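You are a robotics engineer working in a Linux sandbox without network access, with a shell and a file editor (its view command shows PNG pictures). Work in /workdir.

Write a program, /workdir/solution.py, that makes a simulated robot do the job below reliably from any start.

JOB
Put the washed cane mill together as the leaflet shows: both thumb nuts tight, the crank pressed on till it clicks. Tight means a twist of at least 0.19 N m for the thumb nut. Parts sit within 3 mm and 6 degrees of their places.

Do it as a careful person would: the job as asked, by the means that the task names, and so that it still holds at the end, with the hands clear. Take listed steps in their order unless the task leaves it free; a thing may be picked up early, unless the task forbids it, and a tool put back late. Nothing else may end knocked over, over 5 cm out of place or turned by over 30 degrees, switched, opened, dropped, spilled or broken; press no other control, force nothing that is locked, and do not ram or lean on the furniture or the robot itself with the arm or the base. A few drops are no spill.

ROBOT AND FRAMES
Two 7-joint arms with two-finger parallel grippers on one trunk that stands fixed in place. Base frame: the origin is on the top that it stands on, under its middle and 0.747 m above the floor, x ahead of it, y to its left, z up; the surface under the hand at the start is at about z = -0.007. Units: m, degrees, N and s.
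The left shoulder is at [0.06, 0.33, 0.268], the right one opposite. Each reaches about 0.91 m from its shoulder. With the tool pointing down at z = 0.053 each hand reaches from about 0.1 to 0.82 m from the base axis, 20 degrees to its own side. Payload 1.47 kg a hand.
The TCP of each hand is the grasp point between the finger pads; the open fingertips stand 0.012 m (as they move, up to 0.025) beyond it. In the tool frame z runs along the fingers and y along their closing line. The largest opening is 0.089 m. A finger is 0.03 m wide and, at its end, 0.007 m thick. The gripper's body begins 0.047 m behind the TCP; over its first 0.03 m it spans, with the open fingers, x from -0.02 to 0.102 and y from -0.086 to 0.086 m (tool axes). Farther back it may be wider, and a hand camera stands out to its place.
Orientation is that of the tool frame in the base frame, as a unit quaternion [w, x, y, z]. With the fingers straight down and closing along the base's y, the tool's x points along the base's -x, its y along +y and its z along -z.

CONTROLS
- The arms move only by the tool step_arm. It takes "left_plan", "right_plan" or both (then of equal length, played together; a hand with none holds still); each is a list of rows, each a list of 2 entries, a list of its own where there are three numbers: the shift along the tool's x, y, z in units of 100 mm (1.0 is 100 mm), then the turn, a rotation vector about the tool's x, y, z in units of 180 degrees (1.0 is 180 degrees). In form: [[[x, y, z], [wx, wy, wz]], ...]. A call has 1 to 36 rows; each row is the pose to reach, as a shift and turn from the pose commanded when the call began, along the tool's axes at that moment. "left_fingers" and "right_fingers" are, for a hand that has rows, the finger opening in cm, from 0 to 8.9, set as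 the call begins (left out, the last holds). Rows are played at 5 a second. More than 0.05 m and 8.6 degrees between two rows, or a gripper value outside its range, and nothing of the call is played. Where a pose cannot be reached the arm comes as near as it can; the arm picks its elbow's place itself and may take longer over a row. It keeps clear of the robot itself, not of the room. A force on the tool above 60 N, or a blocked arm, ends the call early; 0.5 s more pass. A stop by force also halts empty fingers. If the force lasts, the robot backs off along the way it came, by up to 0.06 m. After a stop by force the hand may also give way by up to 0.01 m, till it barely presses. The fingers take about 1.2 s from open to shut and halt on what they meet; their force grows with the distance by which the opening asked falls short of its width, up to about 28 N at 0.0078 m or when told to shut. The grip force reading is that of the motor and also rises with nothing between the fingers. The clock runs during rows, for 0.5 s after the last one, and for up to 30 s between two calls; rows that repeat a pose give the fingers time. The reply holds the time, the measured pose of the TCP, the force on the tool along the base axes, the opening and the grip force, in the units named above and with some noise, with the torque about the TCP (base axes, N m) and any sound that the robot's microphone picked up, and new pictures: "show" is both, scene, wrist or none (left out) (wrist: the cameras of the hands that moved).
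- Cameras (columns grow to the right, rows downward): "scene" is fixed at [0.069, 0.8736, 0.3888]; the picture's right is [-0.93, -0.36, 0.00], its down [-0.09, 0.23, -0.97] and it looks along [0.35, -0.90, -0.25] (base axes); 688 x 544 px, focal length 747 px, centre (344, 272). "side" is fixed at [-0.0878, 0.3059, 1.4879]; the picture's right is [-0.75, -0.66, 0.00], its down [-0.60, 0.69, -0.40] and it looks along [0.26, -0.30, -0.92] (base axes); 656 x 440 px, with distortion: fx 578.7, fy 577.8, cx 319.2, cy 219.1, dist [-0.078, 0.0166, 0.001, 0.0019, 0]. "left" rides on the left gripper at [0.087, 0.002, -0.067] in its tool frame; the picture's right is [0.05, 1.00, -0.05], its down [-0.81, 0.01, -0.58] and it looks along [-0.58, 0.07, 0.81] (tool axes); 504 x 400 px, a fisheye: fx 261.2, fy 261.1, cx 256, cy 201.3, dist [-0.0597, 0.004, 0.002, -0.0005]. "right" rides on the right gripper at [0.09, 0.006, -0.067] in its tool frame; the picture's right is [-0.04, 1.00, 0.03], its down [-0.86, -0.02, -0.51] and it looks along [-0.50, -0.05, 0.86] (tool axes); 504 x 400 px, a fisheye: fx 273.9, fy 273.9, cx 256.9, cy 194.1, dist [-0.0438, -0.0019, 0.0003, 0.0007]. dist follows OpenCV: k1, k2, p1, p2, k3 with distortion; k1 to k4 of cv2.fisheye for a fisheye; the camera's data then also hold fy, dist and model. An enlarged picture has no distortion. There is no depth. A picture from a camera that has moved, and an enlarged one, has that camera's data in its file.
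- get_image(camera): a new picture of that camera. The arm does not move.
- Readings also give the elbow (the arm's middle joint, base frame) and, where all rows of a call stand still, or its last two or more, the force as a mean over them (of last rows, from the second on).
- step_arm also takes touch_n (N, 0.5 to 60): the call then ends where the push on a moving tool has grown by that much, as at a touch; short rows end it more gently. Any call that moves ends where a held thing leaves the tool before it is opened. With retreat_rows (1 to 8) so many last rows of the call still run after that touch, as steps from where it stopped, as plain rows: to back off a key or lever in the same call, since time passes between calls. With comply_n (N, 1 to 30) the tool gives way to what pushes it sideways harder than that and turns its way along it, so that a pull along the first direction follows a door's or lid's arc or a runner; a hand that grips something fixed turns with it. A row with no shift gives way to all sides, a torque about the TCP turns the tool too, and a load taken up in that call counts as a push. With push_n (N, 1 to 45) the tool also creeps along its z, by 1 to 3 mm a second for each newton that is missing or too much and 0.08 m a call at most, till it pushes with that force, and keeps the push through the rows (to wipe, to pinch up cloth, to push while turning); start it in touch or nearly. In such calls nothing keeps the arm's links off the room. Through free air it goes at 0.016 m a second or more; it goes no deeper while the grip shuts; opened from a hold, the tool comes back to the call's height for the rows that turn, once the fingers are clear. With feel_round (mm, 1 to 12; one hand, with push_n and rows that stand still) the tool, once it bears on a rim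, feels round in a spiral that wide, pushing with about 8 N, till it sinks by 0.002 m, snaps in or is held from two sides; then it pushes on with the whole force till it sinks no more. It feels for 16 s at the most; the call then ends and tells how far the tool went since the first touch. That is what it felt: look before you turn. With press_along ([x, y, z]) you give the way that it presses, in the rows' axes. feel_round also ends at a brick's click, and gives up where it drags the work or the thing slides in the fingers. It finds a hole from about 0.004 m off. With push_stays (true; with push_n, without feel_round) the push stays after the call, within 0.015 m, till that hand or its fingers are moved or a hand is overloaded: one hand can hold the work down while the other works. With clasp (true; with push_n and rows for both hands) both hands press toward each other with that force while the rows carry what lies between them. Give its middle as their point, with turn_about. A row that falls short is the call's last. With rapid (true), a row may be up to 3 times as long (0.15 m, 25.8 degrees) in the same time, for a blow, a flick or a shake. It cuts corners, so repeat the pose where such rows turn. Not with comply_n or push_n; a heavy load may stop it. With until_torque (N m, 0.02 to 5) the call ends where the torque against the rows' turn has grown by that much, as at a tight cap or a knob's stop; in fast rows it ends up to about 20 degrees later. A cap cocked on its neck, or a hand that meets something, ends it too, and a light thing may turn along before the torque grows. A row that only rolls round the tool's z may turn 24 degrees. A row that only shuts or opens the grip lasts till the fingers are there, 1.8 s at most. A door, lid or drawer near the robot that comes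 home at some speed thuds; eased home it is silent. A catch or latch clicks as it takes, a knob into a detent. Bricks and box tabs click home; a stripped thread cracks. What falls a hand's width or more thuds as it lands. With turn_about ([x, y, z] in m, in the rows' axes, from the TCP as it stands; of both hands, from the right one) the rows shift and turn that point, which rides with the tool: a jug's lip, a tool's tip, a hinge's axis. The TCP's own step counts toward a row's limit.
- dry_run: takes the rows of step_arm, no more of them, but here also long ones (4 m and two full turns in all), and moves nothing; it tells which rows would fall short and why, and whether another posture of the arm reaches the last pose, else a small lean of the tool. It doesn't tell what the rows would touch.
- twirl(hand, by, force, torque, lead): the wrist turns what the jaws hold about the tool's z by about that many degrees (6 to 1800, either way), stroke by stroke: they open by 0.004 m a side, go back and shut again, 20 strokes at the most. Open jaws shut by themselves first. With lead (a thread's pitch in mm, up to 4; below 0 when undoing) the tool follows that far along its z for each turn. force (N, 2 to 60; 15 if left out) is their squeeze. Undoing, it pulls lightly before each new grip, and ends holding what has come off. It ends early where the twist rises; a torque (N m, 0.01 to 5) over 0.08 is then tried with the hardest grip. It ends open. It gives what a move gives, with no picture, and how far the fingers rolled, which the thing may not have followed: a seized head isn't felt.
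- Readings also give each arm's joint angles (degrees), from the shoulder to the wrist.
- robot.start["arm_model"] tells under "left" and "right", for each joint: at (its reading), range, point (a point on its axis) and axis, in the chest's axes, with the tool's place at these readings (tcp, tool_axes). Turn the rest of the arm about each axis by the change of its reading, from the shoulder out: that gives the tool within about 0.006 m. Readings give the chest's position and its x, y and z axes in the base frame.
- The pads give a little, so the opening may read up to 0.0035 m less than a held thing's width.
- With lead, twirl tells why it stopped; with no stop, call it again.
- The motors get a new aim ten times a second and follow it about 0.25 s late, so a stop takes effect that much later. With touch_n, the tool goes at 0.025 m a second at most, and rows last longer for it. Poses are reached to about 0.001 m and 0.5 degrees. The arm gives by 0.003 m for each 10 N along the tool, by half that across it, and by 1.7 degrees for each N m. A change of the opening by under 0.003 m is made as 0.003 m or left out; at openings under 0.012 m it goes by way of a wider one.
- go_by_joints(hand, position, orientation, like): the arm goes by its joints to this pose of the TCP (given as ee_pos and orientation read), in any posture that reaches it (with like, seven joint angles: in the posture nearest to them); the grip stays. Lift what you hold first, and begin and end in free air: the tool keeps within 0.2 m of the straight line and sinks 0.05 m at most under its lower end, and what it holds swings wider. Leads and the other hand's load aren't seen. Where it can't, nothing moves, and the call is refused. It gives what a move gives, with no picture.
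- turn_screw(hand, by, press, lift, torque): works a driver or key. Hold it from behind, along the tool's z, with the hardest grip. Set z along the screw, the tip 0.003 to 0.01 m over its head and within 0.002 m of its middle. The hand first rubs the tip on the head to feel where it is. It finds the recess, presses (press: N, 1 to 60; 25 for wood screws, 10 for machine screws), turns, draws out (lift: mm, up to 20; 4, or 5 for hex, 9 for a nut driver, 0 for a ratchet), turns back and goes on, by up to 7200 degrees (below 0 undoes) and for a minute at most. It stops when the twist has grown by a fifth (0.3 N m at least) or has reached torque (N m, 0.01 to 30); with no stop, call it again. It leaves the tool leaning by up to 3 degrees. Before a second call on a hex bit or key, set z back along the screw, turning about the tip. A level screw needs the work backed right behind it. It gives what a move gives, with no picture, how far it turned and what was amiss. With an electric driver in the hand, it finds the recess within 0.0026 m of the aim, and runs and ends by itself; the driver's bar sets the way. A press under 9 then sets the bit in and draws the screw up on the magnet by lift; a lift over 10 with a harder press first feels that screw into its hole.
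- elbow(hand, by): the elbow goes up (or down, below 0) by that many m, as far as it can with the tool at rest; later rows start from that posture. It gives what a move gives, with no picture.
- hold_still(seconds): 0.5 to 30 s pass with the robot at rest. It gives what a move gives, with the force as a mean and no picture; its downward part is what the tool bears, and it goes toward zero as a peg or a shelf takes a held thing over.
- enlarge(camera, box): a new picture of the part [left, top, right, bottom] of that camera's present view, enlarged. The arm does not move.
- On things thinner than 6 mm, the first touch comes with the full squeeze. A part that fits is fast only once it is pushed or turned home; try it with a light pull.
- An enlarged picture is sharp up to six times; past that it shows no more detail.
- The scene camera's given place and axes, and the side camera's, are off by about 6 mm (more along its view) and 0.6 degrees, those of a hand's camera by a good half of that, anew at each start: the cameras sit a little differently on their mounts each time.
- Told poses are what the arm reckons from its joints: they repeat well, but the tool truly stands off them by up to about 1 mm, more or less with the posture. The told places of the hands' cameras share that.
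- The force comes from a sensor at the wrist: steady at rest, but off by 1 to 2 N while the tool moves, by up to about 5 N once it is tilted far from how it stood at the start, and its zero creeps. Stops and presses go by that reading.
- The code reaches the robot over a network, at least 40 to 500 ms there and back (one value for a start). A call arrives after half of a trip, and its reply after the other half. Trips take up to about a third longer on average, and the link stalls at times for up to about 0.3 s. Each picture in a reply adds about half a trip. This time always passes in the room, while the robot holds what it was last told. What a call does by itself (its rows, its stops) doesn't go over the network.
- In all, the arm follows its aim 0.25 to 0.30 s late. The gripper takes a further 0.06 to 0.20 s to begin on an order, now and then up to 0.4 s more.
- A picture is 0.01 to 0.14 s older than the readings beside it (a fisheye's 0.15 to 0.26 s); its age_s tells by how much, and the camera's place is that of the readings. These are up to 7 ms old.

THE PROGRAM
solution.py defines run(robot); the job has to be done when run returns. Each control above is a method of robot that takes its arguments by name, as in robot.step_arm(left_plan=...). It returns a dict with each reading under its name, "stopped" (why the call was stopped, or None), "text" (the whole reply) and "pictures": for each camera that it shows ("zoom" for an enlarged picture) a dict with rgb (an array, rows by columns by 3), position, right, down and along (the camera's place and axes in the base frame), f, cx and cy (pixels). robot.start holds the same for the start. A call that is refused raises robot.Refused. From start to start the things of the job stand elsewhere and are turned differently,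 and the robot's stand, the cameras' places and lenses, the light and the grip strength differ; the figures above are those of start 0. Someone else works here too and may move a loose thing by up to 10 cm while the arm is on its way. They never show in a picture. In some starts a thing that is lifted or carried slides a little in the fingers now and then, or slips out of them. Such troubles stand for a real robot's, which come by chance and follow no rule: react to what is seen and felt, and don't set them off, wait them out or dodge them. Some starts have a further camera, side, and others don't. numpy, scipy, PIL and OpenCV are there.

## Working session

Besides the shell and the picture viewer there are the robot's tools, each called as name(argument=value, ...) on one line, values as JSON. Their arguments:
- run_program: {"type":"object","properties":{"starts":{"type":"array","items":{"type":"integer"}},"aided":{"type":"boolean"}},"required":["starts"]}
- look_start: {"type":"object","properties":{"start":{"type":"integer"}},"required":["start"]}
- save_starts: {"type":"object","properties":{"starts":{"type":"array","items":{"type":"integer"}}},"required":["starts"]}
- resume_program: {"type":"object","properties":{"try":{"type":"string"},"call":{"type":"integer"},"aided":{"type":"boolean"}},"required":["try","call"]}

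Start 0 reads:
t: 0.0
left_ee_pos: [0.4625, -0.0188, 0.332]
left_orientation: [0.0, 0.0, 1.0, 0.0]
left_ft_force: [0.0, 0.0, 0.0]
left_torque: [0.0, 0.0, 0.0]
left_gripper_width: 0.0888
left_gripper_force: 0.1
left_joint angles: [28.4, 11.2, 14.3, 86.4, -2.8, 82.8, -137.2]
left_elbow: [0.1481, 0.2682, 0.5459]
right_ee_pos: [0.3606, -0.5297, 0.373]
right_orientation: [0.0, 0.0, 1.0, 0.0]
right_ft_force: [0.0, 0.0, 0.0]
right_torque: [0.0, 0.0, 0.0]
right_gripper_width: 0.0888
right_gripper_force: 0.0
right_joint angles: [-53.2, -23.0, 15.1, 114.7, 5.9, 87.5, 140.5]
right_elbow: [0.0299, -0.2681, 0.558]
chest position: [0.0, 0.0001, 0.268]
chest axes: [[1.0, -0.0001, 0.0], [0.0001, 1.0, 0.0], [0.0, 0.0, 1.0]]
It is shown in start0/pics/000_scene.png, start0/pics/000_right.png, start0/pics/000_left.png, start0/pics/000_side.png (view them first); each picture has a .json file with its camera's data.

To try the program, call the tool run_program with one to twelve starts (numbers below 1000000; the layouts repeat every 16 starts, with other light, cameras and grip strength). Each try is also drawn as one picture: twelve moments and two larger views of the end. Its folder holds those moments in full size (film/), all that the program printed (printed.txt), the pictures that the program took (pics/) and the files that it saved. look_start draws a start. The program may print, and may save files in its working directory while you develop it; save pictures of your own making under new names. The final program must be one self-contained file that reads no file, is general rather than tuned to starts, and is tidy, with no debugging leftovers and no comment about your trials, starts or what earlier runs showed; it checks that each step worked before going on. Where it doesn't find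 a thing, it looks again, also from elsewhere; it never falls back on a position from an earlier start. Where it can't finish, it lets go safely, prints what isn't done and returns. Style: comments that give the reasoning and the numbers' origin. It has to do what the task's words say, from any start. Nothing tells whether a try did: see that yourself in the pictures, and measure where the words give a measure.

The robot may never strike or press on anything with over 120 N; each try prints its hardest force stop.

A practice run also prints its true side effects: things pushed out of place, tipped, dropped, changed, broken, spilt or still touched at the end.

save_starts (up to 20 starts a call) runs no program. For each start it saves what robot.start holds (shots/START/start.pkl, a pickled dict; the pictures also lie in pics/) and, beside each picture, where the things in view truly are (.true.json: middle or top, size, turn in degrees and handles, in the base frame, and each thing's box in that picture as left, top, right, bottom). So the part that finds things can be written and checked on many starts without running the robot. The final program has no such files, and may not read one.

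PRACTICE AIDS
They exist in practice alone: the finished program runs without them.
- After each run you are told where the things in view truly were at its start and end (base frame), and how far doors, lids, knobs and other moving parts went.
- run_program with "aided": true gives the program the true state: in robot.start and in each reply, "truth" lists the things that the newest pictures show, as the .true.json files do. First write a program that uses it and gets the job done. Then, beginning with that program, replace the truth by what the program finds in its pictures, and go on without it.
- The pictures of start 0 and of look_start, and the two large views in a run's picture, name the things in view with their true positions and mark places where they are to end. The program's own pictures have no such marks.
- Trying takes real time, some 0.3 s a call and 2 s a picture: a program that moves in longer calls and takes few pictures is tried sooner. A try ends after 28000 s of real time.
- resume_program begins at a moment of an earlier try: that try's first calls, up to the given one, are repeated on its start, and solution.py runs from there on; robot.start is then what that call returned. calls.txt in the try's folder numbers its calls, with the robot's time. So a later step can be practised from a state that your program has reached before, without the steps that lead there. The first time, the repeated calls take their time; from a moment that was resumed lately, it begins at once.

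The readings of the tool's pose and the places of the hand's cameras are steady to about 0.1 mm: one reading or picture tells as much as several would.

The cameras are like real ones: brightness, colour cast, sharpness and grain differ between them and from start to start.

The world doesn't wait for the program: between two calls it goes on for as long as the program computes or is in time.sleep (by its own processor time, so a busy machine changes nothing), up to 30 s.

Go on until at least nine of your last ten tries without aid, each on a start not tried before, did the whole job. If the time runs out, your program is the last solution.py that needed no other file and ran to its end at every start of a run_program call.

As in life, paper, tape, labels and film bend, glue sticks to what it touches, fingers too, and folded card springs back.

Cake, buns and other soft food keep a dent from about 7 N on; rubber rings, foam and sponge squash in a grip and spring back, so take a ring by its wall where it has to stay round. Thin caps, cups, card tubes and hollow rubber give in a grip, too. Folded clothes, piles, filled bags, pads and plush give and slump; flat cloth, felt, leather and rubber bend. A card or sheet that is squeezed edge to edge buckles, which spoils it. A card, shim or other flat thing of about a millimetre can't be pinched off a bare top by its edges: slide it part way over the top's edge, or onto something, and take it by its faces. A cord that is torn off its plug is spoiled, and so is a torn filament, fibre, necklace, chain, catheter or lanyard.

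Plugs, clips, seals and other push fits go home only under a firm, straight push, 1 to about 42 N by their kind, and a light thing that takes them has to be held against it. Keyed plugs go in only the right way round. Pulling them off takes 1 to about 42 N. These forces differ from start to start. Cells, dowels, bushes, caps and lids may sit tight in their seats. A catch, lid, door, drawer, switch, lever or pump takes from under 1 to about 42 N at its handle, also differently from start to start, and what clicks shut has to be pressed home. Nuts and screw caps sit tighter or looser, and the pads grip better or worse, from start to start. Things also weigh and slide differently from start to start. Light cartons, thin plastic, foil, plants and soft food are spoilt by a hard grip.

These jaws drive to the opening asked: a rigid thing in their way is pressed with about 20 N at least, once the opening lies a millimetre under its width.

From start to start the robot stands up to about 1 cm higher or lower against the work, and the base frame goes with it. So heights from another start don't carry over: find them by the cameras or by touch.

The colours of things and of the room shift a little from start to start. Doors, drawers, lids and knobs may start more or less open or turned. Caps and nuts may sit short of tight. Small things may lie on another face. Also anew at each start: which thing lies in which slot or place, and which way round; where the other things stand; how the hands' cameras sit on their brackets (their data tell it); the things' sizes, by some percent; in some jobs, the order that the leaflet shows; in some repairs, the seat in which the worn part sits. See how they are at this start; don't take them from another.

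```bash
cd /workdir; ls -laR . | head -50; for f in start0/pics/*.json; do echo $f; cat $f; echo; done; nproc; free -g; python3 -V
```

```text
.:
total 16
drwxr-xr-x  4 agent agent 4096 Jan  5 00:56 .
drwxr-xr-x 22 root  root  4096 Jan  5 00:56 ..
drwxr-xr-x  2 agent agent 4096 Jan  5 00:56 pics
drwxr-xr-x  3 agent agent 4096 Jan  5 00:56 start0

./pics:
total 8
drwxr-xr-x 2 agent agent 4096 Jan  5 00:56 .
drwxr-xr-x 4 agent agent 4096 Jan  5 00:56 ..

./start0:
total 12
drwxr-xr-x 3 agent agent 4096 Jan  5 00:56 .
drwxr-xr-x 4 agent agent 4096 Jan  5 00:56 ..
drwxr-xr-x 2 agent agent 4096 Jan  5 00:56 pics

./start0/pics:
total 1600
drwxr-xr-x 2 agent agent   4096 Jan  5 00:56 .
drwxr-xr-x 3 agent agent   4096 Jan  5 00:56 ..
-rw-r--r-- 1 agent agent    273 Jan  1  1970 000_left.json
-rw-r--r-- 1 agent agent 306779 Jan  1  1970 000_left.png
-rw-r--r-- 1 agent agent    277 Jan  1  1970 000_right.json
-rw-r--r-- 1 agent agent 335848 Jan  1  1970 000_right.png
-rw-r--r-- 1 agent agent    196 Jan  1  1970 000_scene.json
-rw-r--r-- 1 agent agent 541951 Jan  1  1970 000_scene.png
-rw-r--r-- 1 agent agent    276 Jan  1  1970 000_side.json
-rw-r--r-- 1 agent agent 422784 Jan  1  1970 000_side.png
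start0/pics/000_left.json
{"position": [0.3752, -0.0165, 0.3996], "right": [-0.0488, 0.9976, 0.0482], "down": [0.8144, 0.0118, 0.5803], "along": [0.5783, 0.0676, -0.813], "f": 261.2, "cx": 256.0, "cy": 201.3, "fy": 261.1, "dist": [-0.0597, 0.004, 0.002, -0.0005], "model": "fisheye", "age_s": 0.203}
start0/pics/000_right.json
{"position": [0.2718, -0.5235, 0.4405], "right": [0.0441, 0.9985, -0.0326], "down": [0.8628, -0.0216, 0.505], "along": [0.5036, -0.0504, -0.8625], "f": 273.9, "cx": 256.9, "cy": 194.1, "fy": 273.9, "dist": [-0.0438, -0.0019, 0.0003, 0.0007], "model": "fisheye", "age_s": 0.159}
start0/pics/000_scene.json
{"position": [0.069, 0.8736, 0.3888], "right": [-0.9321, -0.3621, 0.0], "down": [-0.0893, 0.23, -0.9691], "along": [0.3509, -0.9033, -0.2467], "f": 747.3, "cx": 344.0, "cy": 272.0, "age_s": 0.067}
start0/pics/000_side.json
{"position": [-0.0878, 0.3059, 1.4879], "right": [-0.7535, -0.6574, 0.0], "down": [-0.6024, 0.6905, -0.4004], "along": [0.2632, -0.3017, -0.9164], "f": 578.7, "cx": 319.2, "cy": 219.1, "fy": 577.8, "dist": [-0.078, 0.0166, 0.001, 0.0019, 0], "model": "radial", "age_s": 0.075}
2
               total        used        free      shared  buff/cache   available
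Mem:               3           0           3           0           0           3
Swap:              0           0           0
Python 3.13.15
```

View /workdir/start0/pics/000_scene.png

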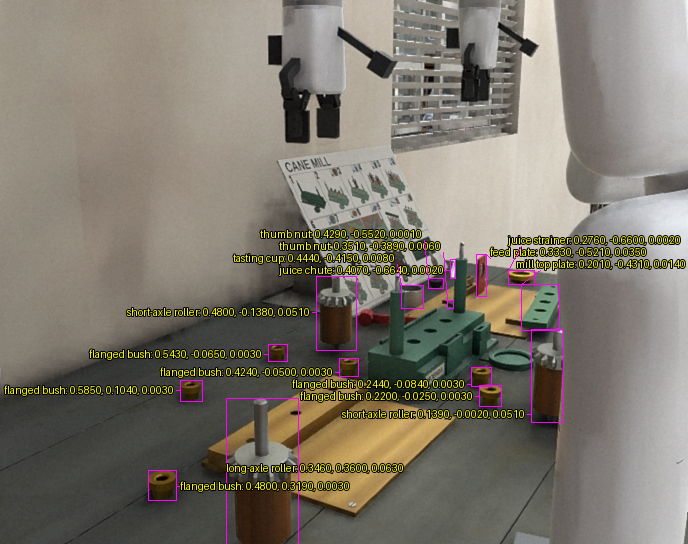

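View /workdir/start0/pics/000_right.png

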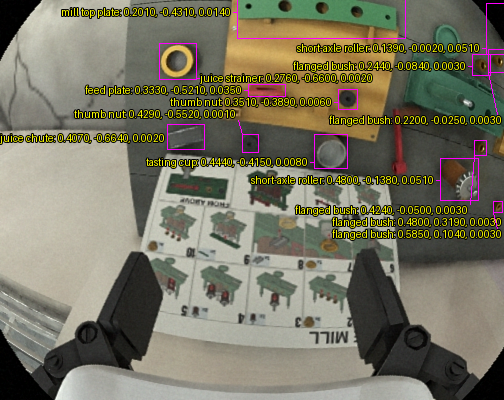

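View /workdir/start0/pics/000_left.png

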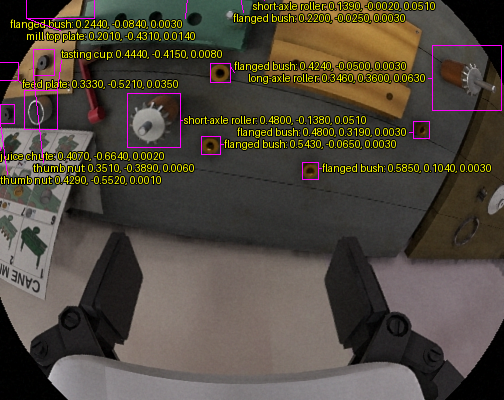

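View /workdir/start0/pics/000_side.png

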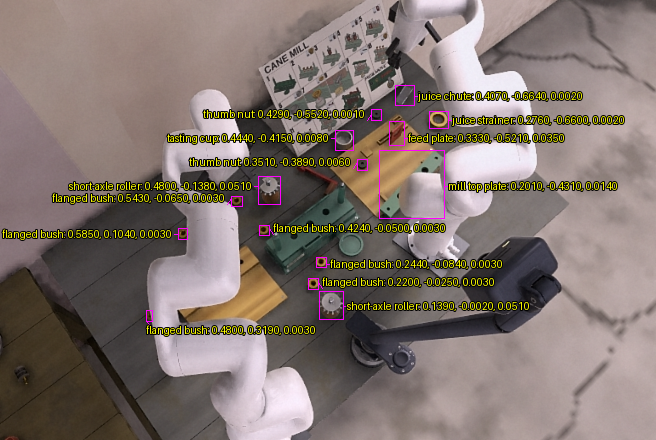

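save_starts(starts=[0,1,2,3,4,5,6,7,8,9,10,11,12,13,14,15])

```text
shots/0: start.pkl, pics/000_scene.true.json, pics/000_right.true.json, pics/000_left.true.json, pics/000_side.true.json
shots/1: start.pkl, pics/000_scene.true.json, pics/000_right.true.json, pics/000_left.true.json, pics/000_side.true.json
shots/2: start.pkl, pics/000_scene.true.json, pics/000_right.true.json, pics/000_left.true.json, pics/000_side.true.json
shots/3: start.pkl, pics/000_scene.true.json, pics/000_right.true.json, pics/000_left.true.json, pics/000_side.true.json
shots/4: start.pkl, pics/000_scene.true.json, pics/000_right.true.json, pics/000_left.true.json, pics/000_side.true.json
shots/5: start.pkl, pics/000_scene.true.json, pics/000_right.true.json, pics/000_left.true.json, pics/000_side.true.json
shots/6: start.pkl, pics/000_scene.true.json, pics/000_right.true.json, pics/000_left.true.json, pics/000_side.true.json
shots/7: start.pkl, pics/000_scene.true.json, pics/000_right.true.json, pics/000_left.true.json, pics/000_side.true.json
shots/8: start.pkl, pics/000_scene.true.json, pics/000_right.true.json, pics/000_left.true.json, pics/000_side.true.json
shots/9: start.pkl, pics/000_scene.true.json, pics/000_right.true.json, pics/000_left.true.json, pics/000_side.true.json
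shots/10: start.pkl, pics/000_scene.true.json, pics/000_right.true.json, pics/000_left.true.json, pics/000_side.true.json
start 11: the simulator could not run this start; take another
shots/12: start.pkl, pics/000_scene.true.json, pics/000_right.true.json, pics/000_left.true.json, pics/000_side.true.json
shots/13: start.pkl, pics/000_scene.true.json, pics/000_right.true.json, pics/000_left.true.json, pics/000_side.true.json
shots/14: start.pkl, pics/000_scene.true.json, pics/000_right.true.json, pics/000_left.true.json, pics/000_side.true.json
shots/15: start.pkl, pics/000_scene.true.json, pics/000_right.true.json, pics/000_left.true.json, pics/000_side.true.json
```

```bash
cd /workdir; ls -la shots/0 shots/0/pics; for f in shots/0/pics/*true.json; do echo $f; cat $f; echo; done; python3 -c "
import pickle
s=pickle.load(open('shots/0/start.pkl','rb'))
for k,v in s.items():
    if k=='pictures':
        for c,p in v.items(): print(c,{a:(b if a!='rgb' else b.shape) for a,b in p.items()})
    else: print(k,v)
"; pip list 2>/dev/null
```

```text
shots/0:
total 3144
drwxr-xr-x  3 agent agent    4096 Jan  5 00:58 .
drwxr-xr-x 17 agent agent    4096 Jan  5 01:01 ..
drwxr-xr-x  2 agent agent    4096 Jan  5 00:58 pics
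-rw-r--r--  1 agent agent 3203697 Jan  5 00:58 start.pkl

shots/0/pics:
total 1588
drwxr-xr-x 2 agent agent   4096 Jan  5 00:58 .
drwxr-xr-x 3 agent agent   4096 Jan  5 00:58 ..
-rw-r--r-- 1 agent agent    273 Jan  1  1970 000_left.json
-rw-r--r-- 1 agent agent 300189 Jan  1  1970 000_left.png
-rw-r--r-- 1 agent agent   2780 Jan  1  1970 000_left.true.json
-rw-r--r-- 1 agent agent    277 Jan  1  1970 000_right.json
-rw-r--r-- 1 agent agent 324063 Jan  1  1970 000_right.png
-rw-r--r-- 1 agent agent   2760 Jan  1  1970 000_right.true.json
-rw-r--r-- 1 agent agent    196 Jan  1  1970 000_scene.json
-rw-r--r-- 1 agent agent 541620 Jan  1  1970 000_scene.png
-rw-r--r-- 1 agent agent   2831 Jan  1  1970 000_scene.true.json
-rw-r--r-- 1 agent agent    276 Jan  1  1970 000_side.json
-rw-r--r-- 1 agent agent 408081 Jan  1  1970 000_side.png
-rw-r--r-- 1 agent agent   2801 Jan  1  1970 000_side.true.json
shots/0/pics/000_left.true.json
{"time_s": 0.0, "things": [{"name": "short-axle roller", "centre": [0.48, -0.138, 0.051], "size": [0.061, 0.06, 0.116], "yaw": -14.0, "tilt": 0, "foot_top_z": [-0.007, 0.109], "box": [127, 93, 180, 147]}, {"name": "long-axle roller", "centre": [0.346, 0.36, 0.063], "size": [0.061, 0.06, 0.141], "yaw": -150.0, "tilt": 0, "foot_top_z": [-0.007, 0.134], "box": [432, 45, 501, 110]}, {"name": "short-axle roller", "centre": [0.139, -0.002, 0.051], "size": [0.061, 0.06, 0.116], "yaw": -66.0, "tilt": 0, "foot_top_z": [-0.007, 0.109], "box": [253, -75, 275, -72]}, {"name": "flanged bush", "centre": [0.22, -0.025, 0.003], "size": [0.027, 0.027, 0.02], "yaw": -8.0, "tilt": 0, "foot_top_z": [-0.007, 0.012], "box": [233, -55, 254, -39]}, {"name": "flanged bush", "centre": [0.244, -0.084, 0.003], "size": [0.027, 0.027, 0.02], "yaw": -116.0, "tilt": 0, "foot_top_z":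 [-0.007, 0.012], "box": [189, -43, 214, -24]}, {"name": "flanged bush", "centre": [0.543, -0.065, 0.003], "size": [0.027, 0.027, 0.02], "yaw": 47.0, "tilt": 0, "foot_top_z": [-0.007, 0.012], "box": [201, 136, 220, 154]}, {"name": "flanged bush", "centre": [0.424, -0.05, 0.003], "size": [0.027, 0.027, 0.02], "yaw": -96.0, "tilt": 0, "foot_top_z": [-0.007, 0.012], "box": [210, 63, 230, 82]}, {"name": "flanged bush", "centre": [0.48, 0.319, 0.003], "size": [0.027, 0.027, 0.02], "yaw": 169.0, "tilt": 0, "foot_top_z": [-0.007, 0.012], "box": [413, 121, 429, 138]}, {"name": "flanged bush", "centre": [0.585, 0.104, 0.003], "size": [0.027, 0.027, 0.02], "yaw": 61.0, "tilt": 0, "foot_top_z": [-0.007, 0.012], "box": [302, 162, 318, 179]}, {"name": "mill top plate", "centre": [0.201, -0.431, 0.014], "size": [0.25, 0.041, 0.012], "yaw": -91.0, "tilt": 0, "foot_top_z": [0.008, 0.02], "box": [26, -40, 94, 18]}, {"name": "feed plate", "centre": [0.333, -0.521, 0.035], "size": [0.049, 0.005, 0.072], "yaw": -94.0, "tilt": 0, "foot_top_z": [-0.001, 0.071], "box": [-1, 62, 18, 80]}, {"name": "juice chute", "centre": [0.407, -0.664, 0.002], "size": [0.027, 0.059, 0.028], "yaw": -176.0, "tilt": 20, "foot_top_z": [-0.021, 0.026], "box": [-11, 103, -4, 118]}, {"name": "tasting cup", "centre": [0.444, -0.415, 0.008], "size": [0.051, 0.051, 0.031], "yaw": -5.0, "tilt": 0, "foot_top_z": [-0.007, 0.024], "box": [24, 90, 57, 129]}, {"name": "juice strainer", "centre": [0.276, -0.66, 0.002], "size": [0.054, 0.054, 0.019], "yaw": -48.0, "tilt": 0, "foot_top_z": [-0.007, 0.011]}, {"name": "thumb nut", "centre": [0.351, -0.389, 0.006], "size": [0.029, 0.029, 0.016], "yaw": -127.0, "tilt": 0, "foot_top_z": [-0.001, 0.014], "box": [33, 49, 54, 75]}, {"name": "thumb nut", "centre": [0.429, -0.552, 0.001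], "size": [0.029, 0.029, 0.016], "yaw": -20.0, "tilt": 0, "foot_top_z": [-0.007, 0.008], "box": [0, 104, 14, 123]}]}
shots/0/pics/000_right.true.json
{"time_s": 0.0, "things": [{"name": "short-axle roller", "centre": [0.48, -0.138, 0.051], "size": [0.061, 0.06, 0.116], "yaw": -14.0, "tilt": 0, "foot_top_z": [-0.007, 0.109], "box": [440, 158, 478, 200]}, {"name": "long-axle roller", "centre": [0.346, 0.36, 0.063], "size": [0.061, 0.06, 0.141], "yaw": -150.0, "tilt": 0, "foot_top_z": [-0.007, 0.134]}, {"name": "short-axle roller", "centre": [0.139, -0.002, 0.051], "size": [0.061, 0.06, 0.116], "yaw": -66.0, "tilt": 0, "foot_top_z": [-0.007, 0.109], "box": [486, 3, 526, 54]}, {"name": "flanged bush", "centre": [0.22, -0.025, 0.003], "size": [0.027, 0.027, 0.02], "yaw": -8.0, "tilt": 0, "foot_top_z": [-0.007, 0.012], "box": [488, 49, 507, 72]}, {"name": "flanged bush", "centre": [0.244, -0.084, 0.003], "size": [0.027, 0.027, 0.02], "yaw": -116.0, "tilt": 0, "foot_top_z": [-0.007, 0.012], "box": [472, 54, 490, 75]}, {"name": "flanged bush", "centre": [0.543, -0.065, 0.003], "size": [0.027, 0.027, 0.02], "yaw": 47.0, "tilt": 0, "foot_top_z": [-0.007, 0.012]}, {"name": "flanged bush", "centre": [0.424, -0.05, 0.003], "size": [0.027, 0.027, 0.02], "yaw": -96.0, "tilt": 0, "foot_top_z": [-0.007, 0.012], "box": [474, 140, 486, 155]}, {"name": "flanged bush", "centre": [0.48, 0.319, 0.003], "size": [0.027, 0.027, 0.02], "yaw": 169.0, "tilt": 0, "foot_top_z": [-0.007, 0.012], "box": [537, 168, 545, 178]}, {"name": "flanged bush", "centre": [0.585, 0.104, 0.003], "size": [0.027, 0.027, 0.02], "yaw": 61.0, "tilt": 0, "foot_top_z": [-0.007, 0.012], "box": [493, 201, 502, 212]}, {"name": "mill top plate", "centre": [0.201, -0.431, 0.014], "size": [0.25, 0.041, 0.012], "yaw": -91.0, "tilt":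 0, "foot_top_z": [0.008, 0.02], "box": [237, -10, 405, 38]}, {"name": "feed plate", "centre": [0.333, -0.521, 0.035], "size": [0.049, 0.005, 0.072], "yaw": -94.0, "tilt": 0, "foot_top_z": [-0.001, 0.071], "box": [248, 84, 285, 96]}, {"name": "juice chute", "centre": [0.407, -0.664, 0.002], "size": [0.027, 0.059, 0.028], "yaw": -176.0, "tilt": 20, "foot_top_z": [-0.021, 0.026], "box": [167, 124, 204, 149]}, {"name": "tasting cup", "centre": [0.444, -0.415, 0.008], "size": [0.051, 0.051, 0.031], "yaw": -5.0, "tilt": 0, "foot_top_z": [-0.007, 0.024], "box": [314, 134, 347, 168]}, {"name": "juice strainer", "centre": [0.276, -0.66, 0.002], "size": [0.054, 0.054, 0.019], "yaw": -48.0, "tilt": 0, "foot_top_z": [-0.007, 0.011], "box": [159, 43, 196, 79]}, {"name": "thumb nut", "centre": [0.351, -0.389, 0.006], "size": [0.029, 0.029, 0.016], "yaw": -127.0, "tilt": 0, "foot_top_z": [-0.001, 0.014], "box": [338, 89, 357, 109]}, {"name": "thumb nut", "centre": [0.429, -0.552, 0.001], "size": [0.029, 0.029, 0.016], "yaw": -20.0, "tilt": 0, "foot_top_z": [-0.007, 0.008], "box": [242, 134, 258, 152]}]}
shots/0/pics/000_scene.true.json
{"time_s": 0.0, "things": [{"name": "short-axle roller", "centre": [0.48, -0.138, 0.051], "size": [0.061, 0.06, 0.116], "yaw": -14.0, "tilt": 0, "foot_top_z": [-0.007, 0.109], "box": [316, 276, 356, 350]}, {"name": "long-axle roller", "centre": [0.346, 0.36, 0.063], "size": [0.061, 0.06, 0.141], "yaw": -150.0, "tilt": 0, "foot_top_z": [-0.007, 0.134], "box": [226, 398, 298, 544]}, {"name": "short-axle roller", "centre": [0.139, -0.002, 0.051], "size": [0.061, 0.06, 0.116], "yaw": -66.0, "tilt": 0, "foot_top_z": [-0.007, 0.109], "box": [531, 329, 563, 422]}, {"name": "flanged bush", "centre": [0.22, -0.025, 0.003], "size": [0.027, 0.027, 0.02], "yaw": -8.0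, "tilt": 0, "foot_top_z": [-0.007, 0.012], "box": [479, 385, 501, 406]}, {"name": "flanged bush", "centre": [0.244, -0.084, 0.003], "size": [0.027, 0.027, 0.02], "yaw": -116.0, "tilt": 0, "foot_top_z": [-0.007, 0.012], "box": [471, 367, 491, 386]}, {"name": "flanged bush", "centre": [0.543, -0.065, 0.003], "size": [0.027, 0.027, 0.02], "yaw": 47.0, "tilt": 0, "foot_top_z": [-0.007, 0.012], "box": [268, 344, 287, 361]}, {"name": "flanged bush", "centre": [0.424, -0.05, 0.003], "size": [0.027, 0.027, 0.02], "yaw": -96.0, "tilt": 0, "foot_top_z": [-0.007, 0.012], "box": [339, 358, 358, 376]}, {"name": "flanged bush", "centre": [0.48, 0.319, 0.003], "size": [0.027, 0.027, 0.02], "yaw": 169.0, "tilt": 0, "foot_top_z": [-0.007, 0.012], "box": [148, 470, 176, 500]}, {"name": "flanged bush", "centre": [0.585, 0.104, 0.003], "size": [0.027, 0.027, 0.02], "yaw": 61.0, "tilt": 0, "foot_top_z": [-0.007, 0.012], "box": [180, 380, 202, 401]}, {"name": "mill top plate", "centre": [0.201, -0.431, 0.014], "size": [0.25, 0.041, 0.012], "yaw": -91.0, "tilt": 0, "foot_top_z": [0.008, 0.02], "box": [521, 284, 559, 330]}, {"name": "feed plate", "centre": [0.333, -0.521, 0.035], "size": [0.049, 0.005, 0.072], "yaw": -94.0, "tilt": 0, "foot_top_z": [-0.001, 0.071], "box": [476, 254, 486, 296]}, {"name": "juice chute", "centre": [0.407, -0.664, 0.002], "size": [0.027, 0.059, 0.028], "yaw": -176.0, "tilt": 20, "foot_top_z": [-0.021, 0.026], "box": [450, 259, 455, 278]}, {"name": "tasting cup", "centre": [0.444, -0.415, 0.008], "size": [0.051, 0.051, 0.031], "yaw": -5.0, "tilt": 0, "foot_top_z": [-0.007, 0.024], "box": [401, 285, 423, 308]}, {"name": "juice strainer", "centre": [0.276, -0.66, 0.002], "size": [0.054, 0.054, 0.019], "yaw": -48.0, "tilt": 0, "foot_top_z": [-0.007, 0.011], "box": [508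, 270, 534, 284]}, {"name": "thumb nut", "centre": [0.351, -0.389, 0.006], "size": [0.029, 0.029, 0.016], "yaw": -127.0, "tilt": 0, "foot_top_z": [-0.001, 0.014], "box": [447, 300, 453, 308]}, {"name": "thumb nut", "centre": [0.429, -0.552, 0.001], "size": [0.029, 0.029, 0.016], "yaw": -20.0, "tilt": 0, "foot_top_z": [-0.007, 0.008], "box": [428, 278, 443, 288]}]}
shots/0/pics/000_side.true.json
{"time_s": 0.0, "things": [{"name": "short-axle roller", "centre": [0.48, -0.138, 0.051], "size": [0.061, 0.06, 0.116], "yaw": -14.0, "tilt": 0, "foot_top_z": [-0.007, 0.109], "box": [258, 176, 280, 204]}, {"name": "long-axle roller", "centre": [0.346, 0.36, 0.063], "size": [0.061, 0.06, 0.141], "yaw": -150.0, "tilt": 0, "foot_top_z": [-0.007, 0.134]}, {"name": "short-axle roller", "centre": [0.139, -0.002, 0.051], "size": [0.061, 0.06, 0.116], "yaw": -66.0, "tilt": 0, "foot_top_z": [-0.007, 0.109], "box": [319, 291, 343, 319]}, {"name": "flanged bush", "centre": [0.22, -0.025, 0.003], "size": [0.027, 0.027, 0.02], "yaw": -8.0, "tilt": 0, "foot_top_z": [-0.007, 0.012], "box": [308, 278, 318, 289]}, {"name": "flanged bush", "centre": [0.244, -0.084, 0.003], "size": [0.027, 0.027, 0.02], "yaw": -116.0, "tilt": 0, "foot_top_z": [-0.007, 0.012], "box": [316, 257, 326, 267]}, {"name": "flanged bush", "centre": [0.543, -0.065, 0.003], "size": [0.027, 0.027, 0.02], "yaw": 47.0, "tilt": 0, "foot_top_z": [-0.007, 0.012], "box": [231, 196, 242, 206]}, {"name": "flanged bush", "centre": [0.424, -0.05, 0.003], "size": [0.027, 0.027, 0.02], "yaw": -96.0, "tilt": 0, "foot_top_z": [-0.007, 0.012], "box": [259, 225, 269, 235]}, {"name": "flanged bush", "centre": [0.48, 0.319, 0.003], "size": [0.027, 0.027, 0.02], "yaw": 169.0, "tilt": 0, "foot_top_z": [-0.007, 0.012], "box": [146, 310, 152, 321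]}, {"name": "flanged bush", "centre": [0.585, 0.104, 0.003], "size": [0.027, 0.027, 0.02], "yaw": 61.0, "tilt": 0, "foot_top_z": [-0.007, 0.012], "box": [178, 228, 187, 239]}, {"name": "mill top plate", "centre": [0.201, -0.431, 0.014], "size": [0.25, 0.041, 0.012], "yaw": -91.0, "tilt": 0, "foot_top_z": [0.008, 0.02], "box": [379, 150, 444, 218]}, {"name": "feed plate", "centre": [0.333, -0.521, 0.035], "size": [0.049, 0.005, 0.072], "yaw": -94.0, "tilt": 0, "foot_top_z": [-0.001, 0.071], "box": [389, 121, 404, 145]}, {"name": "juice chute", "centre": [0.407, -0.664, 0.002], "size": [0.027, 0.059, 0.028], "yaw": -176.0, "tilt": 20, "foot_top_z": [-0.021, 0.026], "box": [395, 85, 414, 105]}, {"name": "tasting cup", "centre": [0.444, -0.415, 0.008], "size": [0.051, 0.051, 0.031], "yaw": -5.0, "tilt": 0, "foot_top_z": [-0.007, 0.024], "box": [335, 130, 353, 150]}, {"name": "juice strainer", "centre": [0.276, -0.66, 0.002], "size": [0.054, 0.054, 0.019], "yaw": -48.0, "tilt": 0, "foot_top_z": [-0.007, 0.011], "box": [429, 111, 448, 128]}, {"name": "thumb nut", "centre": [0.351, -0.389, 0.006], "size": [0.029, 0.029, 0.016], "yaw": -127.0, "tilt": 0, "foot_top_z": [-0.001, 0.014], "box": [357, 159, 367, 170]}, {"name": "thumb nut", "centre": [0.429, -0.552, 0.001], "size": [0.029, 0.029, 0.016], "yaw": -20.0, "tilt": 0, "foot_top_z": [-0.007, 0.008], "box": [371, 109, 381, 120]}]}
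stopped None
text t: 0.0
left_ee_pos: [0.4625, -0.0188, 0.332]
left_orientation: [0.0, 0.0, 1.0, 0.0]
left_ft_force: [0.0, 0.0, 0.0]
left_torque: [0.0, 0.0, 0.0]
left_gripper_width: 0.0888
left_gripper_force: 0.1
left_joint angles: [28.4, 11.2, 14.3, 86.4, -2.8, 82.8, -137.2]
left_elbow: [0.1481, 0.2682, 0.5459]
right_ee_pos: [0.3606, -0.5297, 0.373]
right_orientation: [0.0, 0.0, 1.0, 0.0]
right_ft_force: [0.0, 0.0, 0.0]
right_torque: [0.0, 0.0, 0.0]
right_gripper_width: 0.0888
right_gripper_force: 0.0
right_joint angles: [-53.2, -23.0, 15.1, 114.7, 5.9, 87.5, 140.5]
right_elbow: [0.0299, -0.2681, 0.558]
chest position: [0.0, 0.0001, 0.268]
chest axes: [[1.0, -0.0001, 0.0], [0.0001, 1.0, 0.0], [0.0, 0.0, 1.0]]
t 0.0
left_ee_pos [0.4625, -0.0188, 0.332]
left_orientation [0.0, 0.0, 1.0, 0.0]
left_ft_force [0.0, 0.0, 0.0]
left_torque [0.0, 0.0, 0.0]
left_gripper_width 0.0888
left_gripper_force 0.1
left_joint angles [28.4, 11.2, 14.3, 86.4, -2.8, 82.8, -137.2]
left_elbow [0.1481, 0.2682, 0.5459]
right_ee_pos [0.3606, -0.5297, 0.373]
right_orientation [0.0, 0.0, 1.0, 0.0]
right_ft_force [0.0, 0.0, 0.0]
right_torque [0.0, 0.0, 0.0]
right_gripper_width 0.0888
right_gripper_force 0.0
right_joint angles [-53.2, -23.0, 15.1, 114.7, 5.9, 87.5, 140.5]
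right_elbow [0.0299, -0.2681, 0.558]
chest position [0.0, 0.0001, 0.268]
chest axes [[1.0, -0.0001, 0.0], [0.0001, 1.0, 0.0], [0.0, 0.0, 1.0]]
scene {'position': array([0.069 , 0.8736, 0.3888]), 'right': array([-0.9321, -0.3621,  0.    ]), 'down': array([-0.0893,  0.23  , -0.9691]), 'along': array([ 0.3509, -0.9033, -0.2467]), 'f': 747.3, 'cx': 344.0, 'cy': 272.0, 'age_s': 0.067, 'rgb': (544, 688, 3)}
right {'position': array([ 0.2718, -0.5235,  0.4405]), 'right': array([ 0.0441,  0.9985, -0.0326]), 'down': array([ 0.8628, -0.0216,  0.505 ]), 'along': array([ 0.5036, -0.0504, -0.8625]), 'f': 273.9, 'cx': 256.9, 'cy': 194.1, 'fy': 273.9, 'dist': array([-0.0438, -0.0019,  0.0003,  0.0007]), 'model': 'fisheye', 'age_s': 0.159, 'rgb': (400, 504, 3)}
left {'position': array([ 0.3752, -0.0165,  0.3996]), 'right': array([-0.0488,  0.9976,  0.0482]), 'down': array([0.8144, 0.0118, 0.5803]), 'along': array([ 0.5783,  0.0676, -0.813 ]), 'f': 261.2, 'cx': 256.0, 'cy': 201.3, 'fy': 261.1, 'dist': array([-0.0597,  0.004 ,  0.002 , -0.0005]), 'model': 'fisheye', 'age_s': 0.203, 'rgb': (400, 504, 3)}
side {'position': array([-0.0878,  0.3059,  1.4879]), 'right': array([-0.7535, -0.6574,  0.    ]), 'down': array([-0.6024,  0.6905, -0.4004]), 'along': array([ 0.2632, -0.3017, -0.9164]), 'f': 578.7, 'cx': 319.2, 'cy': 219.1, 'fy': 577.8, 'dist': array([-0.078 ,  0.0166,  0.001 ,  0.0019,  0.    ]), 'model': 'radial', 'age_s': 0.075, 'rgb': (440, 656, 3)}
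arm_model {'left': {'at': [28.44, 11.23, 14.32, 86.39, -2.8, 82.78, -137.19], 'range': [[-175.0, 175.0], [-116.0, 118.0], [-175.0, 175.0], [-3.0, 181.0], [-175.0, 175.0], [-95.0, 178.0], [-175.0, 175.0]], 'point': [[0.06, 0.33, 0.0], [0.06, 0.33, 0.0], [0.1102, 0.3028, 0.2874], [0.1479, 0.2676, 0.2775], [0.4067, 0.0327, 0.3109], [0.4067, 0.0327, 0.3109], [0.4624, -0.0189, 0.2139]], 'axis': [[0.0, 0.0, -1.0], [0.4762, 0.8793, 0.0], [-0.1713, 0.0928, -0.9808], [0.6747, 0.7365, -0.0482], [-0.7273, 0.6746, 0.1266], [0.6801, 0.7332, 0.0003], [0.0005, -0.0008, 1.0]], 'slides': [False, False, False, False, False, False, False], 'tcp': [0.4623, -0.0188, 0.0641], 'tool_axes': [[-1.0, 0.0007, 0.0005], [0.0007, 1.0, 0.0008], [-0.0005, 0.0008, -1.0]]}, 'right': {'at': [-53.24, -22.96, 15.14, 114.72, 5.85, 87.54, 140.51], 'range': [[-175.0, 175.0], [-116.0, 118.0], [-175.0, 175.0], [-3.0, 181.0], [-175.0, 175.0], [-95.0, 178.0], [-175.0, 175.0]], 'point': [[0.06, -0.33, 0.0], [0.06, -0.33, 0.0], [-0.0084, -0.2384, 0.2698], [0.0305, -0.2676, 0.2896], [0.3021, -0.4813, 0.3519], [0.3021, -0.4813, 0.3519], [0.3608, -0.5296, 0.2549]], 'axis': [[0.0, 0.0, 1.0], [0.8012, 0.5984, 0.0], [-0.2334, 0.3125, 0.9208], [0.6294, 0.7704, -0.1019], [0.7709, -0.6355, -0.043], [0.6361, 0.7716, 0.0], [-0.0001, 0.0001, -1.0]], 'slides': [False, False, False, False, False, False, False], 'tcp': [0.3607, -0.5296, 0.1051], 'tool_axes': [[-1.0, 0.0002, 0.0001], [0.0002, 1.0, 0.0001], [-0.0001, 0.0001, -1.0]]}}
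```

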